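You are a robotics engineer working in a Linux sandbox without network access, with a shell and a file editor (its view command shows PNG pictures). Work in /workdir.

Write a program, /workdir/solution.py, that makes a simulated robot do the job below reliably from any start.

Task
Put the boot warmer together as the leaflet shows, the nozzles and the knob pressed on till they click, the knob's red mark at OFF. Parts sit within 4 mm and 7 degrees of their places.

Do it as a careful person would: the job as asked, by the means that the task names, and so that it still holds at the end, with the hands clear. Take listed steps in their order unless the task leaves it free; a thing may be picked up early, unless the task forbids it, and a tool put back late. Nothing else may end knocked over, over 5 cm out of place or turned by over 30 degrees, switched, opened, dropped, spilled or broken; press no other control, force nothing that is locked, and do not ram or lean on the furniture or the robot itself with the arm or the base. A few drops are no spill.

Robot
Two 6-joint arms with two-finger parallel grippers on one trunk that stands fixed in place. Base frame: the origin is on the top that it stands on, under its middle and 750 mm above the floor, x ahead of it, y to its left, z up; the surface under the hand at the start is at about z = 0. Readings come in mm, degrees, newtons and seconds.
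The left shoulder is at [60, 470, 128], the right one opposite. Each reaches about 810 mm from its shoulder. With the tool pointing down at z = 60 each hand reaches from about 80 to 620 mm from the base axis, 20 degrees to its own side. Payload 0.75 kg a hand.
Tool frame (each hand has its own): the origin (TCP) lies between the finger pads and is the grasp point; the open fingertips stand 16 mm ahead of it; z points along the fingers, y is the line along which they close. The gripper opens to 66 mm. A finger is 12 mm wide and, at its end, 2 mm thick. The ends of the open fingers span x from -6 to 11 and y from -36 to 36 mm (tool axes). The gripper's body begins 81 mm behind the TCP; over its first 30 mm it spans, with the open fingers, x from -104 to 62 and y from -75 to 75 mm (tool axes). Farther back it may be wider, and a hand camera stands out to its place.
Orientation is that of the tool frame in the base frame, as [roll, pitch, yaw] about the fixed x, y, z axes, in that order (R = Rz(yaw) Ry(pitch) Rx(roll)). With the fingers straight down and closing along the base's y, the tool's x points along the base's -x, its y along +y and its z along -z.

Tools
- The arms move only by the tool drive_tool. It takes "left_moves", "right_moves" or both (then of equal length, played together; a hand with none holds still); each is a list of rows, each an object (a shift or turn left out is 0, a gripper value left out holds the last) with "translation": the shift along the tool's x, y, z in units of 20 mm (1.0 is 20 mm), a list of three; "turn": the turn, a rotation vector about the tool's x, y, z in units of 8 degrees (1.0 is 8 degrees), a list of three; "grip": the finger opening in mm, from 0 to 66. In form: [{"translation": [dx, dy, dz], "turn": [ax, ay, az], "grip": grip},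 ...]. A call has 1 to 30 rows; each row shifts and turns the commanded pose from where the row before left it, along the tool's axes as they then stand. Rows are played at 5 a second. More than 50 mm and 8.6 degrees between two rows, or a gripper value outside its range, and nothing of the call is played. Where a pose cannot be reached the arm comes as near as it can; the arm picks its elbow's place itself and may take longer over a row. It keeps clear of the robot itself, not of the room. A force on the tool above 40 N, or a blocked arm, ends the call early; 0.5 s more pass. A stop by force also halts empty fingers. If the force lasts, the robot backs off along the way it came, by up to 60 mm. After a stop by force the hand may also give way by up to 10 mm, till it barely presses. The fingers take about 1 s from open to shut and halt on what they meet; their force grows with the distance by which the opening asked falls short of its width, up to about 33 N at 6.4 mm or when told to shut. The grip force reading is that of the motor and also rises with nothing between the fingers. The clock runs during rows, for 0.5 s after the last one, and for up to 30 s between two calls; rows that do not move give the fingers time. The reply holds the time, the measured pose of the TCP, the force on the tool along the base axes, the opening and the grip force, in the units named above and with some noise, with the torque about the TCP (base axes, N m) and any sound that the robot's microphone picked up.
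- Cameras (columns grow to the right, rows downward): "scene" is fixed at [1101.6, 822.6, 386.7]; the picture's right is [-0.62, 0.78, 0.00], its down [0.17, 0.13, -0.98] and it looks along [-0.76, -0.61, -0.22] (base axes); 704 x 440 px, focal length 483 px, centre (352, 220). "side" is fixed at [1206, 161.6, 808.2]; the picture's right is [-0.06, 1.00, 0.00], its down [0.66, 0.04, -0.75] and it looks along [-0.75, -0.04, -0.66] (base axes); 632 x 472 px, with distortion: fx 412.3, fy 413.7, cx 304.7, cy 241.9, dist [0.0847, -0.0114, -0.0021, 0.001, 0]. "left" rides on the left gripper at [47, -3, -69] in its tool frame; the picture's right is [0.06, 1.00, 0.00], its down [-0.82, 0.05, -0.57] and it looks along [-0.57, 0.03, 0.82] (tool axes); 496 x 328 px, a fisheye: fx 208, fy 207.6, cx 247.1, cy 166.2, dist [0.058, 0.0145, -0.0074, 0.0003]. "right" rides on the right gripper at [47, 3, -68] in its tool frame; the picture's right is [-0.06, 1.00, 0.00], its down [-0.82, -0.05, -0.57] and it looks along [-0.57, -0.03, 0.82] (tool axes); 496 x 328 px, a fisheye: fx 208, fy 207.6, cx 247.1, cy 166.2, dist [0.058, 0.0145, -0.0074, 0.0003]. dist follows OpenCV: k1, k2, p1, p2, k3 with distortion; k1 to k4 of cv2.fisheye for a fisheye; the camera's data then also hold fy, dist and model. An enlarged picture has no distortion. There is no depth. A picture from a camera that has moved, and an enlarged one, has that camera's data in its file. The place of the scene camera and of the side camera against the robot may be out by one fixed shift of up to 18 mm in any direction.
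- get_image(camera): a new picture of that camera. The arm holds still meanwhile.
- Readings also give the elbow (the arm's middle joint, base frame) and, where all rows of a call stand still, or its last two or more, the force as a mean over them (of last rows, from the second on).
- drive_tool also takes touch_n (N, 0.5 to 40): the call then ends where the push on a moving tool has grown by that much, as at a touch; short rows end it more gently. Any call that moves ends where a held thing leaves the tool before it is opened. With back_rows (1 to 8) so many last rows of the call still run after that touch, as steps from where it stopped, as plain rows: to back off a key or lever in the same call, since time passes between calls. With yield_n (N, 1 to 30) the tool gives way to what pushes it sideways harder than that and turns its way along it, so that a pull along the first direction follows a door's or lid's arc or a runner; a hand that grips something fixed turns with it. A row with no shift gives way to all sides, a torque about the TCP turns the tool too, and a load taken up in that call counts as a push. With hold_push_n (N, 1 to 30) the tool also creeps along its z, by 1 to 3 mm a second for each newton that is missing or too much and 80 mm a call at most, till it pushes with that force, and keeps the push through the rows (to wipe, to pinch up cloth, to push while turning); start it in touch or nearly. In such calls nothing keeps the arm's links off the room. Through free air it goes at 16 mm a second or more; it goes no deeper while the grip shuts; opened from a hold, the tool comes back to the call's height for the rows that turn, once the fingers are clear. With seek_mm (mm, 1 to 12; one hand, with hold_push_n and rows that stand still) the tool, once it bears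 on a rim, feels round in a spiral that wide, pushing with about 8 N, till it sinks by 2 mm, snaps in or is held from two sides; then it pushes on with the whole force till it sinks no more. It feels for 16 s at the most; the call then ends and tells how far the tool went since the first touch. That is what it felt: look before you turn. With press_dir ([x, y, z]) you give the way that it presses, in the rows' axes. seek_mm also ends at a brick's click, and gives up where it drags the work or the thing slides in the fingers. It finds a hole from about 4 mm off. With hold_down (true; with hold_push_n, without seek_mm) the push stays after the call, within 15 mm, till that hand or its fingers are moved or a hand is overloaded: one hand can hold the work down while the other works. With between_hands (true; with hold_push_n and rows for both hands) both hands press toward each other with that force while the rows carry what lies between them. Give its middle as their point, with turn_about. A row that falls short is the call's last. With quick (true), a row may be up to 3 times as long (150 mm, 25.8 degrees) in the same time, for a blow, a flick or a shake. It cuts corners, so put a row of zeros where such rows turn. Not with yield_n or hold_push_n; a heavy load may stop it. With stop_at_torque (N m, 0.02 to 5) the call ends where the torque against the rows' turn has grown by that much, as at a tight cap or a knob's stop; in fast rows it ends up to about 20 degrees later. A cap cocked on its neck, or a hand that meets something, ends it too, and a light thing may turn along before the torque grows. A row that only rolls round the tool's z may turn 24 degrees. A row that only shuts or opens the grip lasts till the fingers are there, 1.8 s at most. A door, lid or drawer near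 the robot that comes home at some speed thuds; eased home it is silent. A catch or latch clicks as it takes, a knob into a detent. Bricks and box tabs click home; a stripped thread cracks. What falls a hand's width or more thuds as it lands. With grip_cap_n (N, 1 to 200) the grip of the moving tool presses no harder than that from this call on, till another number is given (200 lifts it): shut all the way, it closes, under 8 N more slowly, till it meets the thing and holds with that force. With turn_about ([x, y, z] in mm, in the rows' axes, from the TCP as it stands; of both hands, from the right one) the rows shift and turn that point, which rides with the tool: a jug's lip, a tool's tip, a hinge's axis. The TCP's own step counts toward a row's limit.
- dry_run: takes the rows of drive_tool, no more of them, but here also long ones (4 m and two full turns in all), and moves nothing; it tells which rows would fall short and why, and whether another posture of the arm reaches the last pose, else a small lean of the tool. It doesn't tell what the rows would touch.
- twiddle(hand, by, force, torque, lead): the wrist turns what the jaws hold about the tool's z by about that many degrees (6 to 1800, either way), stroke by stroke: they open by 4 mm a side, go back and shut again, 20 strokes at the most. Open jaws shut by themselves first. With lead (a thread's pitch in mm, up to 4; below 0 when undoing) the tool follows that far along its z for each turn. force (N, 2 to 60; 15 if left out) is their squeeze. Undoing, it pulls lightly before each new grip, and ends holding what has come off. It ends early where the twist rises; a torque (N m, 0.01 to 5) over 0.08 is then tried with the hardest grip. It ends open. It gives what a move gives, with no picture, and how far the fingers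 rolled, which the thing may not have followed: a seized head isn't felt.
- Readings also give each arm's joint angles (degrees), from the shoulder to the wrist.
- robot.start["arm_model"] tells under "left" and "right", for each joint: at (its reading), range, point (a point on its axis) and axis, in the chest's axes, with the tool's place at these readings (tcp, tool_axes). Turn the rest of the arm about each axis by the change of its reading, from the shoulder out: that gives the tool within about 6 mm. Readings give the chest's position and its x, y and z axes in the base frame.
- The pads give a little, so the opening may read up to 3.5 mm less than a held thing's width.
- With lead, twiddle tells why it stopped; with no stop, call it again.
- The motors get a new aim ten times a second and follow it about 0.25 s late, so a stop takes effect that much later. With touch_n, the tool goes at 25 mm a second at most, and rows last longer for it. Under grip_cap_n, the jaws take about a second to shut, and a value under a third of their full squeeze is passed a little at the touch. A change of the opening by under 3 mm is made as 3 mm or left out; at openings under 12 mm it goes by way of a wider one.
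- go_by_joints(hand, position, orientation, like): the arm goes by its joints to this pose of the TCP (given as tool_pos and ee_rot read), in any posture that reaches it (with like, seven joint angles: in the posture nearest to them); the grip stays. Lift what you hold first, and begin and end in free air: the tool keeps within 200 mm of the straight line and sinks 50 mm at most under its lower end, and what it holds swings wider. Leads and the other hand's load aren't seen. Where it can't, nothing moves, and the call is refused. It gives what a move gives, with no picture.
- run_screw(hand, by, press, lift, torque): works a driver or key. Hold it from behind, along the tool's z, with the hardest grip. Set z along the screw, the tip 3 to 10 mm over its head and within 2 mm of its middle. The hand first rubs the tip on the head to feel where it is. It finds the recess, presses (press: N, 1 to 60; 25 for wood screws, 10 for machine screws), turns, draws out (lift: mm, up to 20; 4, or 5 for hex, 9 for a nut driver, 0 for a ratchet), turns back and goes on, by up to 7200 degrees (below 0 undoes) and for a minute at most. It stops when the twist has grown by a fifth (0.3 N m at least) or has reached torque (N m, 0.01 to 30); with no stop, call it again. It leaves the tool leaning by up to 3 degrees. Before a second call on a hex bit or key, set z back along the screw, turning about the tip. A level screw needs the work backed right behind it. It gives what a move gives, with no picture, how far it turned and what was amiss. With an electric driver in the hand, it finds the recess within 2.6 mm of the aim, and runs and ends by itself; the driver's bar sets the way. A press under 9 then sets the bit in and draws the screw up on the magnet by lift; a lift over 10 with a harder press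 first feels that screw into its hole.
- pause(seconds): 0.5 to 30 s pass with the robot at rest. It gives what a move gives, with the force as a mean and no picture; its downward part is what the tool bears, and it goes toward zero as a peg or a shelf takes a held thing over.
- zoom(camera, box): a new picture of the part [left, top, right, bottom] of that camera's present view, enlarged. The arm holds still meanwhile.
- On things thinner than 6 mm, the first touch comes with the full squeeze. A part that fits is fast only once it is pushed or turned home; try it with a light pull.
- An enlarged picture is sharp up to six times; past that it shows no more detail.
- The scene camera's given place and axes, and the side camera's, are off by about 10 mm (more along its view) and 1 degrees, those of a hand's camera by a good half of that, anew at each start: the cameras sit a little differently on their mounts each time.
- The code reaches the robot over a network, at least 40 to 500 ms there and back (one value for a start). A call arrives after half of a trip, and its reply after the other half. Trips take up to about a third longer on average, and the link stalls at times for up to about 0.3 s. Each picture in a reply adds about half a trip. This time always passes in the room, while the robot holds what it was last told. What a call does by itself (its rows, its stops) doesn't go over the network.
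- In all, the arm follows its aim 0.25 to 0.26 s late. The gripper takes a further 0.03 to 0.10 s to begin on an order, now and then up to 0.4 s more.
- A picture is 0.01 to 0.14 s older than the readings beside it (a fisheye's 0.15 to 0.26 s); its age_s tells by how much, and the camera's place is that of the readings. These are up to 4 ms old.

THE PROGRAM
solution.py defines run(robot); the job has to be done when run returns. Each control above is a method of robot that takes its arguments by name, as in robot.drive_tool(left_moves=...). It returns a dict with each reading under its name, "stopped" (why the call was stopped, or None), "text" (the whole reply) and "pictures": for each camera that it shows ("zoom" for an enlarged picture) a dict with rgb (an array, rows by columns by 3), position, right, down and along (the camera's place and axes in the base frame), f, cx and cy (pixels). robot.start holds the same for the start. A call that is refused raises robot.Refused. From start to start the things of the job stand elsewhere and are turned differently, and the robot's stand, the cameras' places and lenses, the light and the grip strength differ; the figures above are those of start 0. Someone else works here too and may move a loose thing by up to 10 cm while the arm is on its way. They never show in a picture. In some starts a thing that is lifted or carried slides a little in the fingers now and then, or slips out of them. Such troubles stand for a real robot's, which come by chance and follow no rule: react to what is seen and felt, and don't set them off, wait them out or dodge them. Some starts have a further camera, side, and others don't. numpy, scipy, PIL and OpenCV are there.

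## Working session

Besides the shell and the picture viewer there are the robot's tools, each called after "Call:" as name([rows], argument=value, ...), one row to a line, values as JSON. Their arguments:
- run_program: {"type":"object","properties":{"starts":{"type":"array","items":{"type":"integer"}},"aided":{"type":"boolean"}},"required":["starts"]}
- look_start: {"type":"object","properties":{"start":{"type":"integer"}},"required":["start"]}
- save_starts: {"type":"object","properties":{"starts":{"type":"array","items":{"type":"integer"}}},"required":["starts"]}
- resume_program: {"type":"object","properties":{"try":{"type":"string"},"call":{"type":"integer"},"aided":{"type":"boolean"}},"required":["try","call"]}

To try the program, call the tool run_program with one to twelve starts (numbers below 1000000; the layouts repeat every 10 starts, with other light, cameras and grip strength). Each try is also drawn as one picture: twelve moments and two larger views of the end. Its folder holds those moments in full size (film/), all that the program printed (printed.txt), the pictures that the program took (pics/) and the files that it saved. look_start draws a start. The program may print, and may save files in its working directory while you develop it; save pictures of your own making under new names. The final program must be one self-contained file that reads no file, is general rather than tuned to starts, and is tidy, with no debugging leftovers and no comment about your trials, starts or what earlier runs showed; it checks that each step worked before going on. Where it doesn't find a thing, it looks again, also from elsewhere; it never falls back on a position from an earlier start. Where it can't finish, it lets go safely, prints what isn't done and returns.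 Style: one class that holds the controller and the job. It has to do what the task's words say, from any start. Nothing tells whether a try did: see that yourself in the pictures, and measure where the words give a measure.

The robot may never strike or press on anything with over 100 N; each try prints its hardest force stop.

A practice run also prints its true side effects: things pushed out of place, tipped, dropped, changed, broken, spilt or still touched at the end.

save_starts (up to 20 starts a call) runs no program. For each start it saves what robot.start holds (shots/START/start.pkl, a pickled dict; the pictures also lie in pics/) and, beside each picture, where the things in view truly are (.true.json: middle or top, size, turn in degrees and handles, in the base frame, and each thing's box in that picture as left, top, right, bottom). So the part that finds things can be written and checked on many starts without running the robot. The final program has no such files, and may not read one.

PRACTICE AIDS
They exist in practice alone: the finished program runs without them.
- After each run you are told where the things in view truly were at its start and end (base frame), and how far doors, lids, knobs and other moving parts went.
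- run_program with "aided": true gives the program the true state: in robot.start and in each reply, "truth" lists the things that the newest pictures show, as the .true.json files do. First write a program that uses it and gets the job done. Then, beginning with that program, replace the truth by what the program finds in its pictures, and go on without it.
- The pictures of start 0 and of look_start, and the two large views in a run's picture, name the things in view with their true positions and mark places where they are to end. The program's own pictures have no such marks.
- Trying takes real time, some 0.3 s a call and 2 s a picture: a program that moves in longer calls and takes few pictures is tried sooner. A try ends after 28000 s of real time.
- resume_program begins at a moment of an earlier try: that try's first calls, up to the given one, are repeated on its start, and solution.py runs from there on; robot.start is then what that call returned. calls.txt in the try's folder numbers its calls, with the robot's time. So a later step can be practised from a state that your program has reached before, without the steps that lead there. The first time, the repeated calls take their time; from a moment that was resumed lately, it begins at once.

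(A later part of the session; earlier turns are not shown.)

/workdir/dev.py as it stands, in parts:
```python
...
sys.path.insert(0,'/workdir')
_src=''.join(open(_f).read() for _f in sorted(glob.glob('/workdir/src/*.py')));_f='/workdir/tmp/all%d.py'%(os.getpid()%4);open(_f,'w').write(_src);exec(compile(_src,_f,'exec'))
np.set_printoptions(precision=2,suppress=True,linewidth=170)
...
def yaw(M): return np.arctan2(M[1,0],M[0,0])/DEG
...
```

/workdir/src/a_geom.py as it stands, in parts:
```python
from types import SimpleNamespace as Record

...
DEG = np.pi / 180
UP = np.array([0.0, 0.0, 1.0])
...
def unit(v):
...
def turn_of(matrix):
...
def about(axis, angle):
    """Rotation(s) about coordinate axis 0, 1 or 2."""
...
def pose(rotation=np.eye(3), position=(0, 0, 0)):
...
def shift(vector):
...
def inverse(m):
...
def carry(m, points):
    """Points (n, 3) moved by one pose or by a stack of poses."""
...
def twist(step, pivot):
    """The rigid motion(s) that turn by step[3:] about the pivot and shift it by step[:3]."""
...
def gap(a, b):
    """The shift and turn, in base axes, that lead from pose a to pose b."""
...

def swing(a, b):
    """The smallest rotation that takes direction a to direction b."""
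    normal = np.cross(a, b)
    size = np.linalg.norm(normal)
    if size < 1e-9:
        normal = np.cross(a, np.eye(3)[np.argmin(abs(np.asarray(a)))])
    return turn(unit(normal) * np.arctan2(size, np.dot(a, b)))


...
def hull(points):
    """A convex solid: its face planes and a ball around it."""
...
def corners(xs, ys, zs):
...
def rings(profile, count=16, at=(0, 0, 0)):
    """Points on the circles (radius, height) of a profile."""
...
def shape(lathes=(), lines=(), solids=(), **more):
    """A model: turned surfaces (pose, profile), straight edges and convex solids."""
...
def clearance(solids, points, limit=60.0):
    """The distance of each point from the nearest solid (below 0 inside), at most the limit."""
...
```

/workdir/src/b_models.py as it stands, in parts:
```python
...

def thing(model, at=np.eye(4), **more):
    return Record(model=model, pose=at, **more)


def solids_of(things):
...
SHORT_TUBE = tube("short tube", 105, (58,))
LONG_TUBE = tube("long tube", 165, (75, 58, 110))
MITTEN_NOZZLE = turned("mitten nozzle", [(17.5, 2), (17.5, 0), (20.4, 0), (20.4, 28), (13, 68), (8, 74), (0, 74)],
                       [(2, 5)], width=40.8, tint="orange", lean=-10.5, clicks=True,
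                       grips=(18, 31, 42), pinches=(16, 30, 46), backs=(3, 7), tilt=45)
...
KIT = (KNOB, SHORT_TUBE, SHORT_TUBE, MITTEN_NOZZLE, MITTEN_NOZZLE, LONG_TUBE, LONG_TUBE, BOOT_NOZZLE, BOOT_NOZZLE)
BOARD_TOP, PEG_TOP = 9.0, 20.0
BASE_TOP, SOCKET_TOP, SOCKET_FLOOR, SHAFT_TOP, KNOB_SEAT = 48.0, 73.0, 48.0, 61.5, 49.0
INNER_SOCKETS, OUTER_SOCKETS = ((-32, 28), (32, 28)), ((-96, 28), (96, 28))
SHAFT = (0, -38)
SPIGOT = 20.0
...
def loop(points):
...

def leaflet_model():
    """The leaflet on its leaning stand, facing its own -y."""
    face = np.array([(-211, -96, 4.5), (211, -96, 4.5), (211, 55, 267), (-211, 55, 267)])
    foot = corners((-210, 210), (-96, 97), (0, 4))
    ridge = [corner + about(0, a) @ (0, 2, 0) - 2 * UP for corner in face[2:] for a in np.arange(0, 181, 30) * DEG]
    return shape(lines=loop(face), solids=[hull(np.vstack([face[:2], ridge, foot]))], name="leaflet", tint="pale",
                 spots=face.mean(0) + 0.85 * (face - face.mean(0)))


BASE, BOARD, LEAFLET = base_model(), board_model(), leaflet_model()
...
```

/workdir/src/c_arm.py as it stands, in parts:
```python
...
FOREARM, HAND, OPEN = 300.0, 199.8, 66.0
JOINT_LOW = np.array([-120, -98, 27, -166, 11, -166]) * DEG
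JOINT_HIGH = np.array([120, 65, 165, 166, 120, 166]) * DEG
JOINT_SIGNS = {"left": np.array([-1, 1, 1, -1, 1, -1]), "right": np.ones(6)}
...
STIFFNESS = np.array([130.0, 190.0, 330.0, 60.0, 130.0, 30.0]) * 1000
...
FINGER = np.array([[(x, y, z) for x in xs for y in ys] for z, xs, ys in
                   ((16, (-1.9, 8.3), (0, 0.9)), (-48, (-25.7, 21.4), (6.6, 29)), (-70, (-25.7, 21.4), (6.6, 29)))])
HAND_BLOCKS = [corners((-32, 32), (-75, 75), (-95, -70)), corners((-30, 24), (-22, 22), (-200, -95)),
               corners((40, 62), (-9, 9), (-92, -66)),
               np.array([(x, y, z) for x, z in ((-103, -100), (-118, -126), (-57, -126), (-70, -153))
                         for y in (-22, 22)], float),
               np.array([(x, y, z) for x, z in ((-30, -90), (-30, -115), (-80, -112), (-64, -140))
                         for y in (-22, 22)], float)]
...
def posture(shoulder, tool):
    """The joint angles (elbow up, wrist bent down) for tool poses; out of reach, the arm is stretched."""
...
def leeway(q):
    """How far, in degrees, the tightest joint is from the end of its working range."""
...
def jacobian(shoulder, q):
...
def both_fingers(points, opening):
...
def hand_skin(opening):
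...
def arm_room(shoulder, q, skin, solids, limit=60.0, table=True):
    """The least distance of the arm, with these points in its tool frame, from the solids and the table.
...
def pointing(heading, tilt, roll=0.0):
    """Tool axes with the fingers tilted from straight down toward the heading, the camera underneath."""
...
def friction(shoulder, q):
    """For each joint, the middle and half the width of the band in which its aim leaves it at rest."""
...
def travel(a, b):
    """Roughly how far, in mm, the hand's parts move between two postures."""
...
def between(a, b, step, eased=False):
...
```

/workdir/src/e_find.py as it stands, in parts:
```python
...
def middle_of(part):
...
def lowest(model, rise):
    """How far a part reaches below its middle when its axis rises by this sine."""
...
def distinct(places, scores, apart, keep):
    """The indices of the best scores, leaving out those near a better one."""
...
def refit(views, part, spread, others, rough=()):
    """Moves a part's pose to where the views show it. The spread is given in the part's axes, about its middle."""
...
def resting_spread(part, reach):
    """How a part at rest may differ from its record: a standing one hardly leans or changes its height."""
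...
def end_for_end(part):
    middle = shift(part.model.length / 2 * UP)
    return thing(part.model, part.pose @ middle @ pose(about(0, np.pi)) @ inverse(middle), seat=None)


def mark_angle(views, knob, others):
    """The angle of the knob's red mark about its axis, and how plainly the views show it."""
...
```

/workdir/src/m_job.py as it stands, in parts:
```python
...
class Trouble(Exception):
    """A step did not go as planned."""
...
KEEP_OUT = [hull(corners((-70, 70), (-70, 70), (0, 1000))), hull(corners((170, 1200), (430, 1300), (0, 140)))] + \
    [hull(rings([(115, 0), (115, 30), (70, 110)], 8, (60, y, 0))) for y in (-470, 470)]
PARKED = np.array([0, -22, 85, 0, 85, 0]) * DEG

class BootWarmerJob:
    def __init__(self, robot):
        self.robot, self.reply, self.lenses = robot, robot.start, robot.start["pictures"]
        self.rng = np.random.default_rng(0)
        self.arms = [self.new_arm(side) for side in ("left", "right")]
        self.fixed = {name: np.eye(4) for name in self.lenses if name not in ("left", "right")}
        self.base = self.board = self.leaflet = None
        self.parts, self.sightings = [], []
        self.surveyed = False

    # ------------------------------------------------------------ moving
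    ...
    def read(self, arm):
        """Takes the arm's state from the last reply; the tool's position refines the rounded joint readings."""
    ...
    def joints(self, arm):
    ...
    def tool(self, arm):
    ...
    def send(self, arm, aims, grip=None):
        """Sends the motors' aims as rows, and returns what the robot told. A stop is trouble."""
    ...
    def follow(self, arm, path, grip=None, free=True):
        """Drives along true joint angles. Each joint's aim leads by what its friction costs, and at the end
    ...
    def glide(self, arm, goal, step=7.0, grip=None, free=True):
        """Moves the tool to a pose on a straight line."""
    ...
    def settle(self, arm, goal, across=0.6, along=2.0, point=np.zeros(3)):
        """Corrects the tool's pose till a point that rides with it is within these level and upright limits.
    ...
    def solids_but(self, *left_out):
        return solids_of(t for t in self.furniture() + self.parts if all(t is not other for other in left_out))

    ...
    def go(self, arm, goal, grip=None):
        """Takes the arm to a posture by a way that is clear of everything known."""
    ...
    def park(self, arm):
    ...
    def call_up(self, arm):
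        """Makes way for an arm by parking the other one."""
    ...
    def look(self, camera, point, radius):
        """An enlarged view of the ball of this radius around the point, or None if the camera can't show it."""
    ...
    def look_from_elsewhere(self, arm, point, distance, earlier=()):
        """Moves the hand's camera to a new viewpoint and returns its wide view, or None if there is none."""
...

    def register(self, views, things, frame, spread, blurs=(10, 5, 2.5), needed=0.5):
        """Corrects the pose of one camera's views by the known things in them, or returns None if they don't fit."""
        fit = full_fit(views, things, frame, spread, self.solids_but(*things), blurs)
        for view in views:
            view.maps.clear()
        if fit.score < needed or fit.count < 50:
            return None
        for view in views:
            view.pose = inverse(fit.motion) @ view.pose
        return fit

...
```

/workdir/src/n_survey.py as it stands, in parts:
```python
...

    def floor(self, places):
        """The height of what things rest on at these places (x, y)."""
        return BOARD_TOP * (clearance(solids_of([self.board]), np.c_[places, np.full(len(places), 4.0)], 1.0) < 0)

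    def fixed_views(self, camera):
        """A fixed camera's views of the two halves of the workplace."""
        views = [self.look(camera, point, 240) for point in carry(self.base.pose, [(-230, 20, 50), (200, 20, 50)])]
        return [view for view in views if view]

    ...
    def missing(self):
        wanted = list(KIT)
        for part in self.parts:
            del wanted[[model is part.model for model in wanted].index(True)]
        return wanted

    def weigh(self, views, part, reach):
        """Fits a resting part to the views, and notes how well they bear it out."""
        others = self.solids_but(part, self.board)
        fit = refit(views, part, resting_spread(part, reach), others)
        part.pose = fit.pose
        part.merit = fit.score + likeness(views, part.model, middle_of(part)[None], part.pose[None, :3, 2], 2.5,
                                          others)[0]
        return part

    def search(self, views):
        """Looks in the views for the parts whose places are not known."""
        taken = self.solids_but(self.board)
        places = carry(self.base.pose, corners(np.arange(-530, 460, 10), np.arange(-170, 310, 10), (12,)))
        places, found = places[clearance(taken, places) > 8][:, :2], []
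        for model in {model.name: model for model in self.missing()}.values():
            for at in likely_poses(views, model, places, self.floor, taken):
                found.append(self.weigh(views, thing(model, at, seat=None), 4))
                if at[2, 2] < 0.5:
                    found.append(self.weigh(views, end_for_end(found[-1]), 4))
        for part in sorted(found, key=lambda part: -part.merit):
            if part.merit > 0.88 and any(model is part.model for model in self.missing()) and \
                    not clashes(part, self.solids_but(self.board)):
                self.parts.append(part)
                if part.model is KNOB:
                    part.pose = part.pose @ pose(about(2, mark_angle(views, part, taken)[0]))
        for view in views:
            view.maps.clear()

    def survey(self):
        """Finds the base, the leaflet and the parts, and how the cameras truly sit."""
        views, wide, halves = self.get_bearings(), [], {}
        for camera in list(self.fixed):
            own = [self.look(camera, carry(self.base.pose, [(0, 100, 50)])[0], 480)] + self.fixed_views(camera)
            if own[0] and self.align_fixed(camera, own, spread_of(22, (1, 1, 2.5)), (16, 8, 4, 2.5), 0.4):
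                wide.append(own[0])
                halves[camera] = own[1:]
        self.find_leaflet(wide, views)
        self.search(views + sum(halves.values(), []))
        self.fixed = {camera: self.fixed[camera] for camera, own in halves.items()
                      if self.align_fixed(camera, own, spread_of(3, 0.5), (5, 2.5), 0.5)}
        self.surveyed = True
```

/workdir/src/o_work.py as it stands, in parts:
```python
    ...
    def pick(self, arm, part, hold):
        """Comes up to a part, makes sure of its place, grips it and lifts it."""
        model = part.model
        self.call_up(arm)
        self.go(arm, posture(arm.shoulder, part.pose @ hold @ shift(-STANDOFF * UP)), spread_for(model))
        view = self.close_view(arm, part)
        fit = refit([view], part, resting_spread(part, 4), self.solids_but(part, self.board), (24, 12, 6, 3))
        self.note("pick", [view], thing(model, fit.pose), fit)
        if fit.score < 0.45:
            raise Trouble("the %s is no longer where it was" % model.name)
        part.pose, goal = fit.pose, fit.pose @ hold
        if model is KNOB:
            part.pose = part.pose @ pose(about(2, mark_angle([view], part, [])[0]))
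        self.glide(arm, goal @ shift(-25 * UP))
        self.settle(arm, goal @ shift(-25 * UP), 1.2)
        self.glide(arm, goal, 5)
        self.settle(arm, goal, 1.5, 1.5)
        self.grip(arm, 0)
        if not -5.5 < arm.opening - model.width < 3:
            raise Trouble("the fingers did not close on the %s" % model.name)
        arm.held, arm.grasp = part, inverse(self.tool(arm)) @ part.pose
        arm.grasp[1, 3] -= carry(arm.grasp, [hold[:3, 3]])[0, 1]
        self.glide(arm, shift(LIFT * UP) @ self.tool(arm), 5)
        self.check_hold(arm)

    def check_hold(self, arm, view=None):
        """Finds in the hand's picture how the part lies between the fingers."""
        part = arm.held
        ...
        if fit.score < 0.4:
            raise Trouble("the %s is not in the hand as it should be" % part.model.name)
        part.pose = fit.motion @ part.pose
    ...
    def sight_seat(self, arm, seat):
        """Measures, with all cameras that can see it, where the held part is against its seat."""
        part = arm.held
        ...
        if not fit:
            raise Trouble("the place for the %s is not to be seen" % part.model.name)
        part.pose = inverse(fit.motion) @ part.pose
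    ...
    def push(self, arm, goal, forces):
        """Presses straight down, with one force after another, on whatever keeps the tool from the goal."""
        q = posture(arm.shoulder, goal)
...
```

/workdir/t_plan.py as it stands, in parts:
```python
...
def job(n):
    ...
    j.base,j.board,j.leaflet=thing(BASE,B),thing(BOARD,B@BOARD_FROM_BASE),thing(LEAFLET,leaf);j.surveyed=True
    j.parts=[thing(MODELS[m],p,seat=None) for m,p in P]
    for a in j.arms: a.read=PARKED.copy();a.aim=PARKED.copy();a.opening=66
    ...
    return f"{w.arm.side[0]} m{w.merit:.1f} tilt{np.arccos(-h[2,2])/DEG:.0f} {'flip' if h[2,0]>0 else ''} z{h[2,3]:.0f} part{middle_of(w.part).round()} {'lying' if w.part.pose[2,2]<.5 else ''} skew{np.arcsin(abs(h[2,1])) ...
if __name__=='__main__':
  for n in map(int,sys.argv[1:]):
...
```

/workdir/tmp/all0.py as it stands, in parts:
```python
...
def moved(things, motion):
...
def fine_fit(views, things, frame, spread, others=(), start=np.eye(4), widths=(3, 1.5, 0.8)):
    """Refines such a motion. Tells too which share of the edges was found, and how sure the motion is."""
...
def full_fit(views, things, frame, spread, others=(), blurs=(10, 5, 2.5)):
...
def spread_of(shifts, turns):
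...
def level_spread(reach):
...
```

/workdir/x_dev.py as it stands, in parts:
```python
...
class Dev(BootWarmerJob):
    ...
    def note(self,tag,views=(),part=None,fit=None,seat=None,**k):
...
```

View /workdir/tmp/a.jpg

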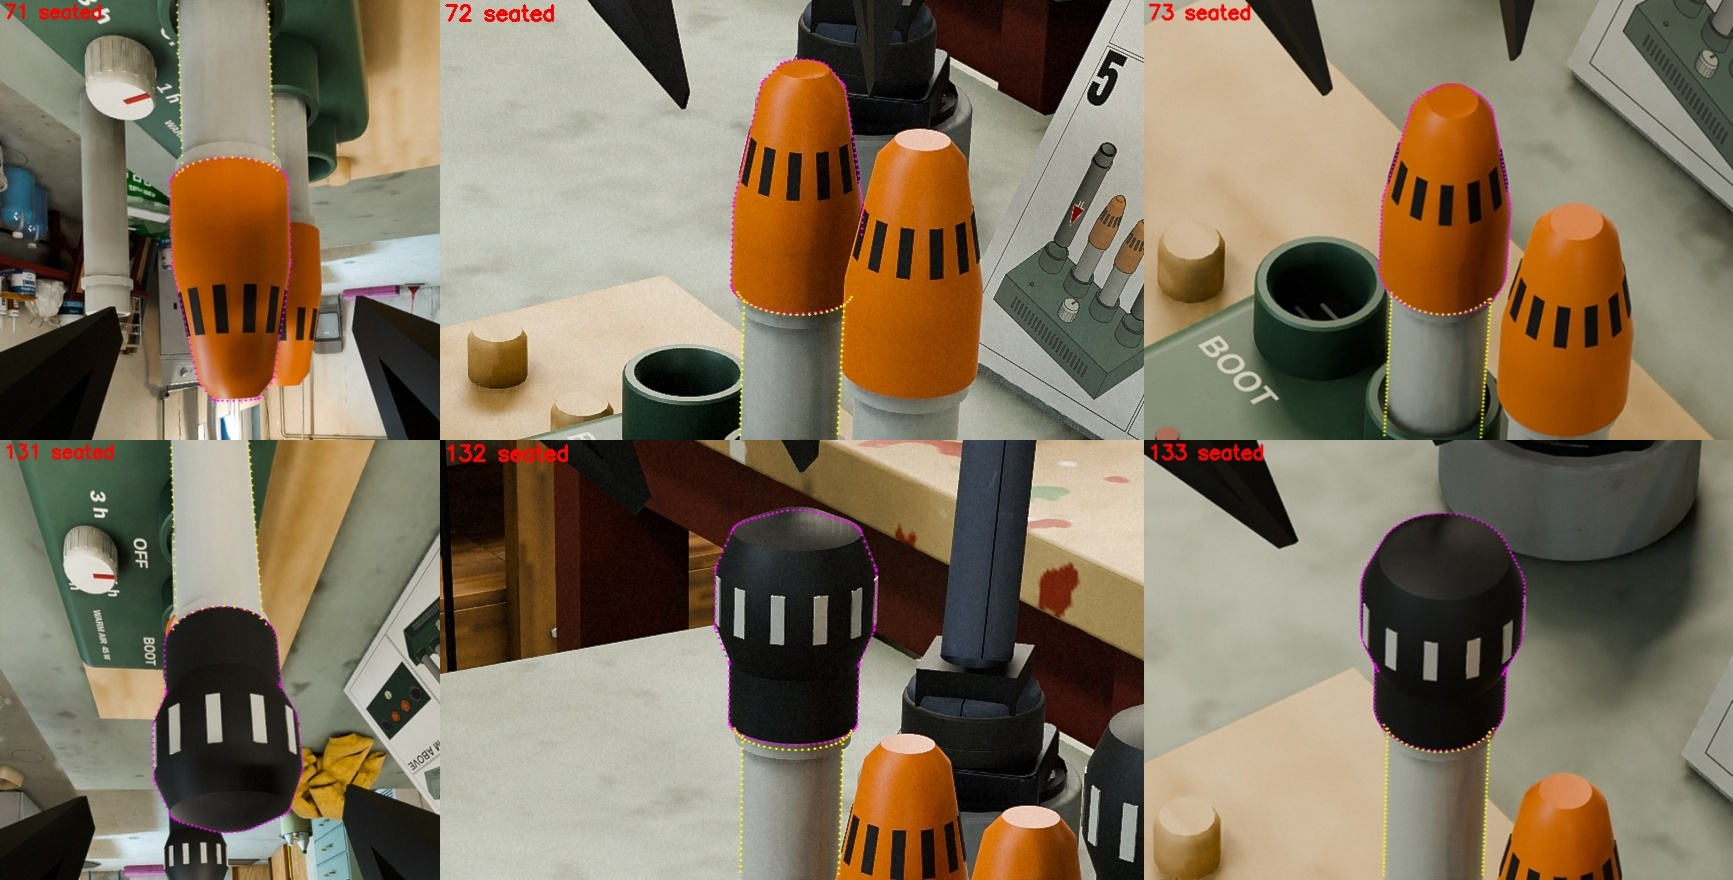

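```bash
cd /workdir && cp -r src old/src_before_v2 && python3 - <<'E'
import re
def sub(f,a,b,n=1):
    s=open('src/'+f).read();assert a in s,(f,a);open('src/'+f,'w').write(s.replace(a,b) if n==0 else s.replace(a,b,n))
sub('b_models.py','''def thing(model, at=np.eye(4), **more):
    return Record(model=model, pose=at, **more)
''','''def thing(model, at=np.eye(4)):
    """A model at a pose. Its price is what a plan is charged for moving it merely to make way."""
    return Record(model=model, pose=at, seat=None, price=3.0)


def among(one, things):
    return any(one is t for t in things)


def standing(part):
    return part.pose[2, 2] > 0.5


def width_at(model, height):
    return 2 * np.interp(height, model.outer[:, 1], model.outer[:, 0])
''')
sub('b_models.py','48.0, 73.0, 48.0, 61.5, 49.0','48.0, 73.0, 48.5, 61.5, 48.5')
sub('b_models.py','''def leaflet_model():
    """The leaflet on its leaning stand, facing its own -y."""''','''def leaflet_model():
    """The leaflet on its leaning stand, facing its own -y. It can be carried by the middle of its top edge."""''')
sub('b_models.py','''    return shape(lines=loop(face), solids=[hull(np.vstack([face[:2], ridge, foot]))], name="leaflet", tint="pale",
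                 spots=face.mean(0) + 0.85 * (face - face.mean(0)))''','''    skin = np.vstack([np.linspace(a, b, 22) for a, b in loop(face) + loop(foot[[0, 2, 6, 4]])])
    handle = pose(about(0, 150 * DEG), (0, 45.5, 246))
    return shape(lines=loop(face), solids=[hull(np.vstack([face[:2], ridge, foot]))], name="leaflet", tint="pale",
                 spots=face.mean(0) + 0.85 * (face - face.mean(0)), skin=skin,
                 holds=np.array([handle, handle @ pose(about(2, np.pi))]))''')
sub('c_arm.py','[120, 65, 165, 166, 120, 166]','[120, 67, 165, 166, 120, 166]')
sub('e_find.py',''' @ inverse(middle), seat=None)''',''' @ inverse(middle))''')
sub('n_survey.py','thing(model, at, seat=None)','thing(model, at)')
sub('m_job.py','''[hull(corners((-70, 70), (-70, 70), (0, 1000))), hull(corners((170, 1200), (430, 1300), (0, 140)))] + \\''','''[hull(rings([(46, 0), (46, 1000)], 12)), hull(corners((170, 1200), (430, 1300), (0, 140)))] + \\''')
sub('m_job.py','''if all(t is not other for other in left_out))''','''if not among(t, left_out))''')
E
cat > src/f_plan.py <<'E'


# ---------------------------------------------------------------- choosing how to hold a part

AZIMUTHS = pose(about(2, np.arange(36) * 10 * DEG))
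STANDOFF, LIFT = 55.0, 40.0


def spread_for(model):
    """The opening with which the hand comes up to a part."""
    return min(OPEN, model.width + 20)


def seat_pose(seat):
    return seat.host.pose @ seat.local


def hold_of(height, back, tilt, roll):
    """The tool's pose in a part's frame, with the fingers aimed at a height on its axis."""
    axes = pointing(0.0, tilt * DEG, roll * DEG)
    return pose(axes, height * UP - back * axes[:, 2])


def aim_of(hold):
    """The point on a part's axis at which a hold's fingers are aimed."""
    return (hold[2, 3] - hold[2, 2] * (hold[:2, 3] @ hold[:2, 2]) / max(hold[:2, 2] @ hold[:2, 2], 1e-3)) * UP


def firm_holds(model):
    """The holds from one azimuth with which a part can be put on, each with how much it is liked."""
    return [(hold_of(height, back, tilt, roll), -abs(tilt - model.tilt) / 25 - 0.5 * rank - 0.4 * deep - roll / 70)
            for rank, height in enumerate(model.grips) for deep, back in enumerate(model.backs)
            for tilt in (range(5, 70, 10) if model is KNOB else range(25, 110, 10)) for roll in (0, 180)]


def loose_holds(part):
    """The holds that will do for moving a part elsewhere. Closing fingers turn a lying part into line with them."""
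    model, upright = part.model, standing(part)
    holds = [(height, back, tilt, roll, np.arcsin(abs(np.sin(tilt * DEG) * np.sin(roll * DEG))) / DEG)
             for height in model.pinches for back in (model.backs if model is KNOB or upright else (2, 7, 11))
             for tilt in (range(5, 80, 5) if upright else range(15, 180, 10))
             for roll in range(0, 360, 180 if upright else 15)]
    return [(hold_of(height, back, tilt, roll),
             -(skew / 25) ** 2 - (back / 10) ** 2 - abs(height - model.length / 2) / 60)
            for height, back, tilt, roll, skew in holds if skew < 42]


def pressing_holds(model):
    """The poses in which the tips of the shut fingers bear on the middle of a part's top."""
    holds = []
    for tilt in range(5, 60, 10):
        for roll, corner in ((0, FINGER[0, 2]), (180, FINGER[0, 0])):
            axes = pointing(0.0, tilt * DEG, roll * DEG)
            holds.append((pose(axes, model.length * UP - axes @ corner), -tilt / 20 - roll / 180))
    return holds


def stages_of(tools):
    """The poses that the hand passes through at a grasp: in it, on the way out, and lifted."""
    return np.stack([tools, tools @ shift(-STANDOFF / 2 * UP), tools @ shift(-STANDOFF * UP),
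                     shift(LIFT * UP) @ tools], -3)


def reach_ease(shoulder, tools, opening):
    """How easily the joints take the hand into and out of each tool pose: near 0 at best, -inf where they can't."""
    q = posture(shoulder, stages_of(tools))
    free = leeway(q).min(-1)
    low = carry(tools, np.vstack(both_fingers(FINGER[0], opening) + tuple(HAND_BLOCKS)))[..., 2].min(-1)
    fit = (free > 2) & (np.ptp(q, axis=-2).max(-1) < 50 * DEG) & (low > 0.5)
    return np.where(fit, -3 * np.exp(-free.clip(0) / 8) - abs(q[..., 0, 3::2]).sum(-1) / 5, -np.inf)


def hurdle(solids, weight, give=-1.5, price=np.inf, owner=None):
    """Solids to keep clear of: how much nearness counts, how far they give, and what clearing them away costs."""
    return Record(solids=solids, weight=weight, give=give, price=price, owner=owner)


def hurdle_of(t):
    """A loose thing as a hurdle: a standing one is easily knocked over, a lying one may be nudged."""
    return hurdle(solids_of([t]), *((7, -1.5) if standing(t) else (1, 9)), t.price, t)


def hindrances(shoulder, tools, opening, hurdles):
    """For each hurdle, what it costs the grasps at these tool poses; inf where it is in the way."""
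    q, skin = posture(shoulder, stages_of(tools)), hand_skin(opening)
    rooms = [(h, arm_room(shoulder, q, skin, h.solids, 30.0, False).min(-1)) for h in hurdles]
    return [np.where(room > -h.give, h.weight * (np.exp(-room / 7) - np.exp(-30 / 7)), np.inf) for h, room in rooms]


def ease(shoulder, tools, opening, scene):
    """The ease of grasps with regard to a scene's floor, which may be all but touched, and its hurdles."""
    out = reach_ease(shoulder, tools, opening)
    fit = np.isfinite(out)
    if fit.any():
        points = carry(tools[fit], hand_skin(opening))
        floor = np.minimum(clearance(scene.floor, points, 15.0), points[..., 2]).min(-1)
        costs = hindrances(shoulder, tools[fit], opening, scene.hurdles)
        out[fit] -= np.where(floor > 0.5, 1.5 * np.exp(-floor / 2.5), np.inf) + \
            sum(np.minimum(cost, h.price) for cost, h in zip(costs, scene.hurdles))
    return out


def best_hold(shoulder, choices, opening, stations, keyed=False, least=-np.inf):
    """The best of some holds, from any azimuth, that serves at all stations: poses of the part, each with its scene.

    Returns its merit, if over the least, and the hold at each station. A keyed part allows only one azimuth."""
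    def merge(tables):
        return tables[0] + sum(t if keyed else t.max(-1, keepdims=True) for t in tables[1:])

    holds, liking = map(np.array, zip(*choices))
    holds, best = AZIMUTHS @ holds[:, None], (-np.inf, [])
    hopes = merge([reach_ease(shoulder, at @ holds, opening) for at, _ in stations]).max(1) + liking
    for k in np.argsort(-hopes)[:150]:
        if hopes[k] <= max(best[0], least) + 0.6:
            break
        tables = []
        for at, scene in stations:
            if not tables or np.isfinite(tables[-1]).any():
                tables.append(ease(shoulder, at @ holds[k], opening, scene))
        total = merge(tables) + liking[k]
        if total.max() > max(best[0], least):
            best = total.max(), [holds[k, (total if keyed else table).argmax()] for table in tables]
    return best


def blockers_of(way):
    """The loose things that a way of taking a part counts on being cleared away."""
    return [h.owner for (at, scene), hold in zip(way.stations, way.holds) for h, cost in
            zip(scene.hurdles, hindrances(way.arm.shoulder, at @ hold, way.opening, scene.hurdles)) if cost > h.price]


def nuisance(t, ways):
    """How much a thing, where it is, hinders these ways of taking other parts."""
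    return sum(hindrances(way.arm.shoulder, at @ hold, way.opening, [hurdle_of(t)])[0]
               for way in ways for (at, _), hold in zip(way.stations, way.holds))


def resting_turns(model, grasp):
    """The attitudes in which a held part may be set down: upright, or lying with the hand on top."""
    fingers = inverse(grasp)[:3, 2]
    lying = about(1, (90 - model.lean) * DEG) @ about(2, -np.arctan2(fingers[1], fingers[0]))
    yaws = AZIMUTHS[::2, :3, :3]
    return np.vstack([yaws, yaws @ lying])


def slides(start, goal):
    """Level paths from one pose to another, which differ in whether x, y or the turn comes first."""
    change = gap(start, goal)
    shares = np.linspace(0, 1, 13)[:, None] ** corners(*[(1, 0.5, 2)] * 3)[:, None, [0, 1, 2, 2, 2, 2]]
    return (twist((shares * change).reshape(-1, 6), start[:3, 3]) @ start).reshape(-1, 13, 4, 4)
E
python3 - <<'E'
s=open('/workdir/src/n_survey.py').read()
a=s.index('    def floor(');b=s.index('    def fixed_views')
s=s[:a]+'''    def floor(self, places):
        """The height of what things rest on at these places (x, y)."""
        return BOARD_TOP * (clearance(solids_of([self.board]), np.c_[places, np.full(len(places), 4.0)], 1.0) < 0)

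'''+s[b:]
s+='''
    def track(self, t, views, riders=()):
        """Follows a large thing, and what rides on it, in case it has been moved."""
        others = self.solids_but(t, *riders)
        fits = [full_fit(views, [t], t.pose, level_spread(3), others)]
        if fits[0].score < 0.5:
            fits.append(full_fit(views, [t], t.pose, level_spread(45), others, (24, 12, 6, 3)))
        fit = max(fits, key=lambda fit: fit.score)
        step = abs(gap(t.pose, fit.motion @ t.pose) * (1, 1, 1, 200, 200, 200)).max()
        self.note("track %s %.1f" % (t.model.name, step), fit=fit)
        if fit.score > 0.45 and step > 3:
            for rider in (t, *riders):
                rider.pose = fit.motion @ rider.pose

    def take_stock(self, near):
        """Looks the workplace over again, from more and more sides, till the place of every part is known."""
        known, self.surveyed = self.parts, False
        views = [view for camera in self.fixed for view in self.fixed_views(camera)]
        left, middle, right = carry(self.base.pose, [(-280, 10, 20), (0, 40, 60), (230, 10, 20)])
        for attempt, points in enumerate([(near, near), (left, right, middle), (left, left, right, right)]):
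            fresh = []
            for point in points:
                arm = min(self.arms, key=lambda arm: np.linalg.norm(point - arm.shoulder))
                view = self.look_from_elsewhere(arm, point, 340, views + fresh)
                fresh += [view] if view else []
            if not attempt:
                self.track(self.base, views or fresh, [part for part in known if part.seat])
                self.track(self.board, views or fresh)
                self.track(self.leaflet, views + fresh)
            for view in fresh:
                self.register([view], [self.base, self.board], view.pose, spread_of(3, 0.7))
            views += fresh
            self.parts = known
            trials = [self.weigh(views, thing(part.model, part.pose), 3, part) for part in known]
            self.note("stock", text=[(t.model.name[:5], round(float(t.merit), 2)) for t in trials])
            self.parts = [part for part, trial in zip(known, trials) if trial.merit > (0.7 if part.seat else 0.88)]
            self.parts = [part for part in self.parts if not part.seat or
                          among(part.seat.host, self.parts + [self.base])]
            for part, trial in zip(known, trials):
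                part.pose = part.pose if part.seat or trial.merit <= 0.88 else trial.pose
            self.search(views)
            if not self.missing():
                break
        self.surveyed = True
'''
s=s.replace('''    def weigh(self, views, part, reach):
        """Fits a resting part to the views, and notes how well they bear it out."""
        others = self.solids_but(part, self.board)''','''    def weigh(self, views, part, reach, record=None):
        """Fits a resting part to the views, in place of its earlier record, and notes how well they bear it out."""
        others = self.solids_but(record, self.board)''')
s=s.replace('''        self.surveyed = True

    def track''','''        self.surveyed, self.leaflet_home = True, self.leaflet.pose

    def track''')
open('/workdir/src/n_survey.py','w').write(s)
E
cat > src/o_plan.py <<'E'

    # ------------------------------------------------------------ planning

    def loose(self):
        return [part for part in self.parts if not part.seat]

    def undone(self):
        """The kinds of part that have yet to be put on, in the leaflet's order."""
        return without(KIT, [part.model for part in self.parts if part.seat])

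    def free_seats(self, model):
        """The places that still wait for such a part: each with its pose, its host, and how deep the part goes on."""
        if model is KNOB:
            seats = [Record(host=self.base, local=pose(about(2, np.pi / 2), SHAFT + (KNOB_SEAT,)),
                            depth=SHAFT_TOP - KNOB_SEAT)]
        elif not model.clicks:
            seats = [Record(host=self.base, local=shift(socket + (SOCKET_FLOOR,)), depth=SOCKET_TOP - SOCKET_FLOOR)
                     for socket in (INNER_SOCKETS if model is SHORT_TUBE else OUTER_SOCKETS)]
        else:
            tube = SHORT_TUBE if model is MITTEN_NOZZLE else LONG_TUBE
            seats = [Record(host=part, local=shift((tube.length - SPIGOT) * UP), depth=SPIGOT)
                     for part in self.parts if part.model is tube and part.seat]
        return [seat for seat in seats if not any(
            part.seat and part.seat.host is seat.host and np.allclose(part.seat.local, seat.local)
            for part in self.parts)]

    def scene(self, part, seat=None, staying=None):
        """What the hand has to mind at a part's resting place, or at its seat.

        Loose things can be cleared away, except those that are staying; by default all are."""
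        ground = self.base if seat else self.board
        loose = [hurdle_of(t) for t in self.loose() + [self.leaflet] if t is not part]
        for h in loose:
            h.price = np.inf if staying is None or among(h.owner, staying) else h.price
        floor, *raised = solids_of([ground])
        fixed = raised + self.solids_but(part, ground, *[h.owner for h in loose]) + KEEP_OUT
        return Record(floor=[floor], hurdles=[hurdle(fixed, 4)] + loose)

    def best_arm(self, part, choices, openings, stations, seat=None, least=-np.inf):
        """The best way, with either arm, to take hold of a part. A narrower opening is liked less."""
        choices = [(hold, liking + self.rng.normal() * 0.25 * min(self.setbacks, 4)) for hold, liking in choices]
        best = Record(merit=-np.inf, part=part, seat=seat, stations=stations)
        for rank, opening in enumerate(openings):
            for arm in sorted(self.arms, key=lambda arm: np.linalg.norm(arm.shoulder - middle_of(part))):
                merit, holds = best_hold(arm.shoulder, choices, opening, stations, part.model is KNOB,
                                         max(least, best.merit) + rank)
                if holds:
                    best.merit, best.holds, best.arm, best.opening = merit - rank, holds, arm, opening
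        return best

    def best_way(self, part, seat, least=-12):
        """The best way to take a part straight to a seat."""
        stations = [(part.pose, self.scene(part, None, [])), (seat_pose(seat), self.scene(part, seat, []))]
        return self.best_arm(part, firm_holds(part.model), [spread_for(part.model)], stations, seat, least)

    def best_pinch(self, part, staying=()):
        """The best way merely to lift a part."""
        scene, width = self.scene(part, None, staying), part.model.width
        scene.hurdles += [] if standing(part) else [hurdle(solids_of([part]), 2.5)]
        return self.best_arm(part, loose_holds(part), [min(OPEN, width + 22), width + 11], [(part.pose, scene)])

    def plan(self, model):
        """Chooses the next part of a kind and its seat so that its twin can follow, or a part to set down first."""
        loose, seats = [part for part in self.loose() if part.model is model], self.free_seats(model)
        ways = [self.best_way(part, seat) for part in loose for seat in seats]
        for way in ways:
            way.outlook, was = 1.1 * way.merit, way.part.pose
            if len(loose) > 1 and len(seats) > 1 and way.merit > max(other.merit for other in ways) - 3:
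                way.part.pose, way.part.seat = seat_pose(way.seat), way.seat
                way.outlook += 9 + max(-9, self.best_way(loose[way.part is loose[0]], seats[way.seat is seats[0]],
                                                         -9).merit)
                way.part.pose, way.part.seat = was, None
        best = max(ways, key=lambda way: way.outlook)
        for part in loose if best.merit < -5 else ():
            pinch = self.best_pinch(part)
            pinch.merit -= part.price + 1
            best = max(best, pinch, key=lambda way: way.merit)
        return best

    def free_spots(self, part):
        """Places (x, y) with room round them, either well on the board or well off it."""
        spots = carry(self.base.pose, corners(np.arange(-440, 361, 40), np.arange(-80, 241, 32), (0,)))[:, :2]
        around = (spots[:, None] + rings([(36, 0)], 8)[:, :2]).reshape(-1, 2)
        level = np.ptp(self.floor(around).reshape(-1, 8), axis=1) == 0
        room = clearance(self.solids_but(part, self.board) + KEEP_OUT, np.c_[spots, self.floor(spots) + 25])
        return spots[level & (room > 45)]

    def find_rest(self, arm, ways):
        """Where to set the held part down so that it is out of these ways and easy to take up again."""
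        part, model = arm.held, arm.held.model
        spots, turns = self.free_spots(part), resting_turns(model, arm.grasp)
        middles = np.c_[spots, self.floor(spots)][:, None] + np.outer(lowest(model, turns[:, 2, 2]), UP)
        rests = (pose(turns, middles) @ shift(-model.length / 2 * UP)).reshape(-1, 4, 4)
        middles, opening, scene = middles.reshape(-1, 3), spread_for(model), self.scene(part)
        hopes = reach_ease(arm.shoulder, rests @ inverse(arm.grasp), opening) + 1.5 * (rests[:, 2, 2] - 1)
        for other in self.loose():
            if other is not part:
                hopes -= 4 * np.exp(-np.linalg.norm((middles - middle_of(other))[:, :2], axis=1) / 70)
        some = np.argsort(-hopes)[:500]
        some = some[np.isfinite(hopes[some])]
        points = carry(rests[some], model.skin)
        room = clearance(self.solids_but(part, self.board) + KEEP_OUT, points).min(-1)
        hopes = hopes[some] - reach_ease(arm.shoulder, rests[some] @ inverse(arm.grasp), opening) - \
            np.where(room > 20, 3 * np.exp(-room / 20), np.inf) + \
            np.concatenate([ease(arm.shoulder, rests[chunk] @ inverse(arm.grasp), opening, scene)
                            for chunk in np.array_split(some, 10)])
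        best, was, seats = (-np.inf, None), part.pose, self.free_seats(model)
        for k in distinct(np.c_[middles[some], 100 * rests[some, :3, 0]], hopes, 70, 24):
            part.pose = rests[some[k]]
            hope = hopes[k] - nuisance(part, ways)
            if hope - 2 > best[0]:
                again = [self.best_way(part, seat, best[0] - hope) for seat in seats] or [self.best_pinch(part)]
                best = max(best, (hope + max(-15, *[way.merit for way in again]), part.pose), key=lambda b: b[0])
        part.pose = was
        if best[1] is None:
            raise Trouble("there is no place to set the %s down" % model.name)
        return best[1]

    def find_slide(self, goals, ways):
        """The best path for the leaflet to one of the goals, with the arm and the hold for it."""
        leaflet, best = self.leaflet, Record(merit=-np.inf)
        solids = self.solids_but(leaflet) + KEEP_OUT
        for goal in goals:
            paths = slides(leaflet.pose, goal)
            paths = shift(np.outer([0] + [25] * 11 + [0], UP)) @ paths
            room = clearance(solids, carry(paths[:, 1:], LEAFLET.skin), 30.0).min(-1).mean(-1, where=False, keepdims=False) \
                if False else clearance(solids, carry(paths[:, 1:], LEAFLET.skin), 30.0).min(-1)
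            costs = np.exp(-room / 6).sum(-1)
            path, cost = paths[costs.argmin()], costs.min() + min(20, nuisance(thing(LEAFLET, goal), ways))
            for arm in self.arms:
                for hold in LEAFLET.holds:
                    merit = reach_ease(arm.shoulder, path @ hold, OPEN).min() - cost
                    if merit > best.merit:
                        best = Record(merit=merit, arm=arm, hold=hold, path=path)
        return best
E
python3 - <<'E'
s=open('/workdir/src/o_plan.py').read()
a=s.index("            room = clearance(solids, carry(paths[:, 1:], LEAFLET.skin), 30.0).min(-1).mean");b=s.index("            costs = np.exp(-room / 6)")
s=s[:a]+"            room = clearance(solids, carry(paths[:, 1:], LEAFLET.skin), 30.0).min(-1)\n"+s[b:]
open('/workdir/src/o_plan.py','w').write(s)
s=open('/workdir/src/n_survey.py').read()
a=s.index("        wanted = list(KIT)");b=s.index("    def weigh(")
s=s[:a]+"        return without(KIT, [part.model for part in self.parts])\n\n"+s[b:]
s=s.replace("any(model is part.model for model in self.missing()) and \\\n                    not clashes","among(part.model, self.missing()) and \\\n                    not clashes")
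open('/workdir/src/n_survey.py','w').write(s)
s=open('/workdir/src/b_models.py').read()
s=s.replace('''def standing(part):''','''def without(wanted, found):
    """The wanted models that are left when each found one has struck out one of its kind."""
    return [model for k, model in enumerate(wanted)
            if sum(m is model for m in wanted[:k + 1]) > sum(m is model for m in found)]


def standing(part):''')
open('/workdir/src/b_models.py','w').write(s)
s=open('/workdir/src/m_job.py').read()
s=s.replace("self.base = self.board = self.leaflet = None","self.base = self.board = self.leaflet = self.leaflet_home = None").replace("        self.surveyed = False\n","        self.surveyed, self.setbacks = False, 0\n",1)
s=s.replace("PARKED = ","ASIDE = [pose(about(2, yaw * DEG), (x, y, 0)) for x in (20, 55) for y in (185, 215) for yaw in (-12, 3, 18)]\nPARKED = ",1)
open('/workdir/src/m_job.py','w').write(s)
E
git -C /workdir status >/dev/null 2>&1 || true; rm src/o_work.py
cat > src/p_work.py <<'E'

    # ------------------------------------------------------------ handling

    def grip(self, arm, opening):
        return self.send(arm, [arm.aim], opening)

    def close_view(self, arm, part):
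        view = self.look(arm.side, middle_of(part), max(45.0, 0.7 * part.model.length))
        if view is None:
            raise Trouble("the %s is out of the hand camera's sight" % part.model.name)
        return view

    def come_up(self, way):
        """Brings the open hand before a part and finds the part's place anew. Returns where the tool is to go."""
        arm, part, hold = way.arm, way.part, way.holds[0]
        self.call_up(arm)
        self.go(arm, posture(arm.shoulder, part.pose @ hold @ shift(-STANDOFF * UP)), max(way.opening, 40))
        view = self.close_view(arm, part)
        fit = refit([view], part, resting_spread(part, 4), self.solids_but(part, self.board), (24, 12, 6, 3))
        self.note("pick", [view], thing(part.model, fit.pose), fit)
        if fit.score < 0.48:
            raise Trouble("the %s is no longer where it was" % part.model.name)
        part.pose = fit.pose
        if part.model is KNOB:
            part.pose = part.pose @ pose(about(2, mark_angle([view], part, [])[0]))
        return fit.pose @ hold

    def pick(self, way):
        """Comes up to a part, grips it and lifts it."""
        arm, part, goal = way.arm, way.part, self.come_up(way)
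        self.glide(arm, goal @ shift(-25 * UP))
        self.settle(arm, goal @ shift(-25 * UP), 1.2)
        self.glide(arm, goal, 5)
        self.settle(arm, goal, 1.5, 1.5)
        self.grip(arm, 0)
        aim = aim_of(way.holds[0])
        self.note("grip", goal=goal, arm=arm, grasp=np.eye(4))
        if arm.opening < 0.6 * width_at(part.model, aim[2]):
            raise Trouble("the fingers did not close on the %s" % part.model.name)
        grasp = inverse(self.tool(arm)) @ part.pose
        grasp[1, 3] -= carry(grasp, [aim])[0, 1]
        skew = turn_of(swing(grasp[:3, 2], unit(grasp[:3, 2] * (1, 0, 1))))
        shares = (1, 0.5, 0) if np.linalg.norm(skew) > 8 * DEG else (1,)
        grasps = [twist(np.r_[0, 0, 0, share * skew], carry(grasp, [aim])[0]) @ grasp for share in shares]
        arm.held, arm.grasp = part, grasps[0]
        self.glide(arm, shift(LIFT * UP) @ self.tool(arm), 5)
        self.check_hold(arm, self.close_view(arm, thing(part.model, self.tool(arm) @ arm.grasp)), grasps)

    def check_hold(self, arm, view, grasps):
        """Finds in the hand's picture how the part lies between the fingers, starting from these guesses."""
        part, frame, fits = arm.held, self.tool(arm), []
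        for spread in (spread_of((3, 1, 3), (2, 5, 2)), spread_of((7, 1.5, 7), (4, 16, 4))):
            for grasp in grasps:
                fits.append(full_fit([view], [thing(part.model, frame @ grasp)], frame, spread, (), (24, 12, 6, 3)))
                fits[-1].pose = fits[-1].motion @ frame @ grasp
            fit = max(fits, key=lambda fit: fit.score)
            if fit.score > 0.65:
                break
        self.note("hold", [view], thing(part.model, fit.pose), fit)
        if fit.score < 0.4:
            raise Trouble("the %s is not in the hand as it should be" % part.model.name)
        part.pose = fit.pose
        if part.model is KNOB:
            part.pose = part.pose @ pose(about(2, mark_angle([view], part, [])[0]))
        arm.grasp = inverse(frame) @ part.pose

    def let_go(self, arm, opening):
        """Opens the fingers and draws the hand back."""
        self.grip(arm, opening)
        arm.held = None
        self.glide(arm, self.tool(arm) @ shift(-STANDOFF * UP))

    def set_down(self, arm, ways=()):
        """Puts the held part on a free spot, out of these ways."""
        part, rest = arm.held, self.find_rest(arm, ways)
        self.note("rest", text=(middle_of(thing(part.model, rest)), rest[:3, 2]))
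        self.go(arm, posture(arm.shoulder, shift(30 * UP) @ rest @ inverse(arm.grasp)))
        with suppress(Trouble):
            self.check_hold(arm, self.close_view(arm, thing(part.model, self.tool(arm) @ arm.grasp)), [arm.grasp])
        goal = rest @ inverse(arm.grasp)
        self.settle(arm, shift(15 * UP) @ goal, 2, 3)
        self.glide(arm, goal, 2.5, free=False)
        self.press(arm, goal, 3)
        part.pose, part.price = rest, part.price + 2
        self.let_go(arm, spread_for(part.model))
        fit = refit([self.close_view(arm, part)], part, resting_spread(part, 4), self.solids_but(part, self.board),
                    (24, 12, 6, 3))
        self.note("rested", fit=fit)
        if fit.score < 0.45:
            raise Trouble("the %s did not stay where it was set down" % part.model.name)
        part.pose = fit.pose

    def move_leaflet(self, goals, ways=()):
        """Carries the leaflet by its top edge to the goal at which it hinders these ways least."""
        leaflet, slide = self.leaflet, self.find_slide(goals, ways)
        leaflet.price += 3
        if slide.merit < -25:
            raise Trouble("the leaflet cannot be moved")
        arm, goal = slide.arm, leaflet.pose @ slide.hold
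        self.note("slide", text=(slide.merit, slide.path[-1][:2, 3], turn_of(slide.path[-1][:3, :3]) / DEG))
        self.call_up(arm)
        self.go(arm, posture(arm.shoulder, goal @ shift(-70 * UP)), OPEN)
        self.glide(arm, goal)
        self.settle(arm, goal, 2, 2)
        self.grip(arm, 0)
        if not 1 < arm.opening < 8:
            raise Trouble("the fingers did not close on the leaflet")
        arm.held, arm.grasp = leaflet, inverse(slide.hold)
        stops = posture(arm.shoulder, np.vstack([shift(25 * UP)[None] @ goal, slide.path[1:-1] @ slide.hold,
                                                 shift(25 * UP)[None] @ slide.path[-1] @ slide.hold]))
        self.follow(arm, np.vstack([between(a, b, 8) for a, b in zip([self.joints(arm), *stops], stops)]))
        self.stand_leaflet(arm)
        views = [self.look(camera, leaflet.pose[:3, 3] + 120 * UP, 280) for camera in self.fixed]
        self.track(leaflet, [view for view in views if view])

    def stand_leaflet(self, arm):
        """Lowers the held leaflet onto the table where it is, and lets go."""
        here = self.tool(arm) @ arm.grasp
        self.leaflet.pose = pose(about(2, np.arctan2(here[1, 0], here[0, 0])), here[:3, 3] * (1, 1, 0))
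        self.glide(arm, shift(-2 * UP) @ self.leaflet.pose @ inverse(arm.grasp), 3, free=False)
        self.let_go(arm, OPEN)

    # ------------------------------------------------------------ putting a part on

    def sight_seat(self, arm, seat):
        """Measures, with all cameras that can see it, where the held part is against its seat."""
        part = arm.held
        mouth = seat_pose(seat) @ shift(seat.depth * UP)
        view = self.look(arm.side, mouth[:3, 3] + 22 * UP, 75)
        if view:
            self.check_hold(arm, view, [arm.grasp])
        fit = view and self.register([view], [seat.host], mouth, spread_of(3, 0.5), (24, 12, 6, 3), 0.4, 30)
        if not fit:
            raise Trouble("the place for the %s is not to be seen" % part.model.name)
        part.pose = inverse(fit.motion) @ part.pose
        self.note("hand", [view], part, fit, seat)
        views = [view]
        for camera in self.fixed:
            view = self.look(camera, mouth[:3, 3] + 20 * UP, 70)
            if view and self.register([view], [seat.host], mouth, spread_of(1.5, 0.05), (6, 3)):
                views.append(view)
        fit = fine_fit(views, [part], part.pose, spread_of(1.5, (1.5, 1.5, 0.01)), self.solids_but(part))
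        part.pose = fit.motion @ part.pose
        self.note("joint", views, part, fit, seat)
        return inverse(self.tool(arm)) @ part.pose

    def push(self, arm, goal, forces):
        """Presses straight down, with one force after another, on whatever keeps the tool from the goal."""
        q = posture(arm.shoulder, goal)
        yielding = -jacobian(arm.shoulder, q)[2] / STIFFNESS
        return self.send(arm, q - arm.offsets + friction(arm.shoulder, q)[0] + np.outer(forces, yielding))

    def press(self, arm, goal, most):
        """Presses harder and harder, up to the most or till the fingers slide, and tells whether something snapped."""
        snapped = False
        for force in np.linspace(0, most, int(most / 4) + 2)[1:]:
            told = self.push(arm, goal, [force - 2, force, force])
            self.note("push %d" % force, goal=goal, arm=arm, grasp=np.eye(4), told=told)
            snapped = SNAP in told
            if snapped or self.tool(arm)[2, 3] < goal[2, 3] - 5:
                break
        return SNAP in self.push(arm, self.tool(arm), [force / 2, 0, 0]) or snapped

    def lower_into(self, arm, seat, target):
        """Lines the held part up over its seat and lowers it. Tells the tool's goal, and whether it snapped."""
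        for attempt in range(4):
            self.glide(arm, shift((seat.depth + 12) * UP) @ target @ inverse(arm.grasp))
            for height in (6, 3):
                grasp = self.sight_seat(arm, seat)
                goal = shift(min(attempt, 2) * 0.6 * self.rng.normal(size=3) * (1, 1, 0)) @ target @ inverse(grasp)
                self.settle(arm, shift((seat.depth + height) * UP) @ goal, 0.5, 1.5, grasp[:3, 3])
            self.note("above", goal=goal, arm=arm, grasp=grasp)
            told = self.glide(arm, shift(max(0, seat.depth - 14) * UP) @ goal, 2, free=False)
            self.note("entry", goal=goal, arm=arm, grasp=grasp, told=told)
            if self.tool(arm)[2, 3] - goal[2, 3] < seat.depth - 3.5:
                return goal, SNAP in told + self.glide(arm, goal, 2.5, free=False)
        raise Trouble("the %s does not go into its place" % arm.held.model.name)

    def put_on(self, arm, seat):
        """Brings the held part over its seat, lowers it into place, presses it home and checks that it sits."""
        part, model = arm.held, arm.held.model
        targets = seat_pose(seat) @ AZIMUTHS[:1 if model is KNOB else None]
        merits = ease(arm.shoulder, targets @ inverse(arm.grasp), spread_for(model), self.scene(part, seat))
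        if not np.isfinite(merits.max()):
            raise Trouble("the hand cannot put the %s on as it holds it" % model.name)
        target = targets[merits.argmax()]
        self.go(arm, posture(arm.shoulder, shift((seat.depth + 30) * UP) @ target @ inverse(arm.grasp)))
        goal, part.snapped = self.lower_into(arm, seat, target)
        part.pose, part.seat = target, seat
        part.snapped = self.press(arm, goal, HARDEST_PUSH if model.clicks and not part.snapped else 7) or part.snapped
        self.let_go(arm, spread_for(model))
        if not self.sits(part, (*self.fixed, arm.side)):
            raise Trouble("the %s is not to be seen in its place" % model.name)

    def press_home(self, part):
        """Presses with the shut fingers on the top of a part that has not yet clicked."""
        way = self.best_arm(part, pressing_holds(part.model), [0], [(part.pose, self.scene(part, part.seat))])
        if not np.isfinite(way.merit):
            raise Trouble("no hand can press on the %s" % part.model.name)
        arm, goal = way.arm, self.come_up(way)
        self.glide(arm, shift(10 * UP) @ goal, grip=0)
        self.settle(arm, shift(5 * UP) @ goal, 1, 2)
        part.pose = seat_pose(part.seat)
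        goal[2, 3] = part.pose[2, 3] + way.holds[0][2, 3]
        part.snapped = SNAP in self.glide(arm, goal, 2.5, free=False) or self.press(arm, goal, HARDEST_PUSH + 3)
        self.glide(arm, shift(LIFT * UP) @ self.tool(arm))
        if not part.snapped:
            raise Trouble("the %s did not click" % part.model.name)

    def sits(self, part, cameras):
        """The first view from these cameras that shows a part in its seat, if any does."""
        nominal = thing(part.model, seat_pose(part.seat))
        for camera in cameras:
            view = self.look(camera, middle_of(nominal), max(60.0, 0.7 * part.model.length))
            if view:
                fit = refit([view], nominal, spread_of(2, (1.5, 1.5, 0.01)), self.solids_but(part), (12, 6, 3))
                self.note("seated", [view], thing(part.model, fit.pose), fit, part.seat)
                if fit.score > 0.5 and fit.count > 30:
                    return view
        return None

    # ------------------------------------------------------------ the job

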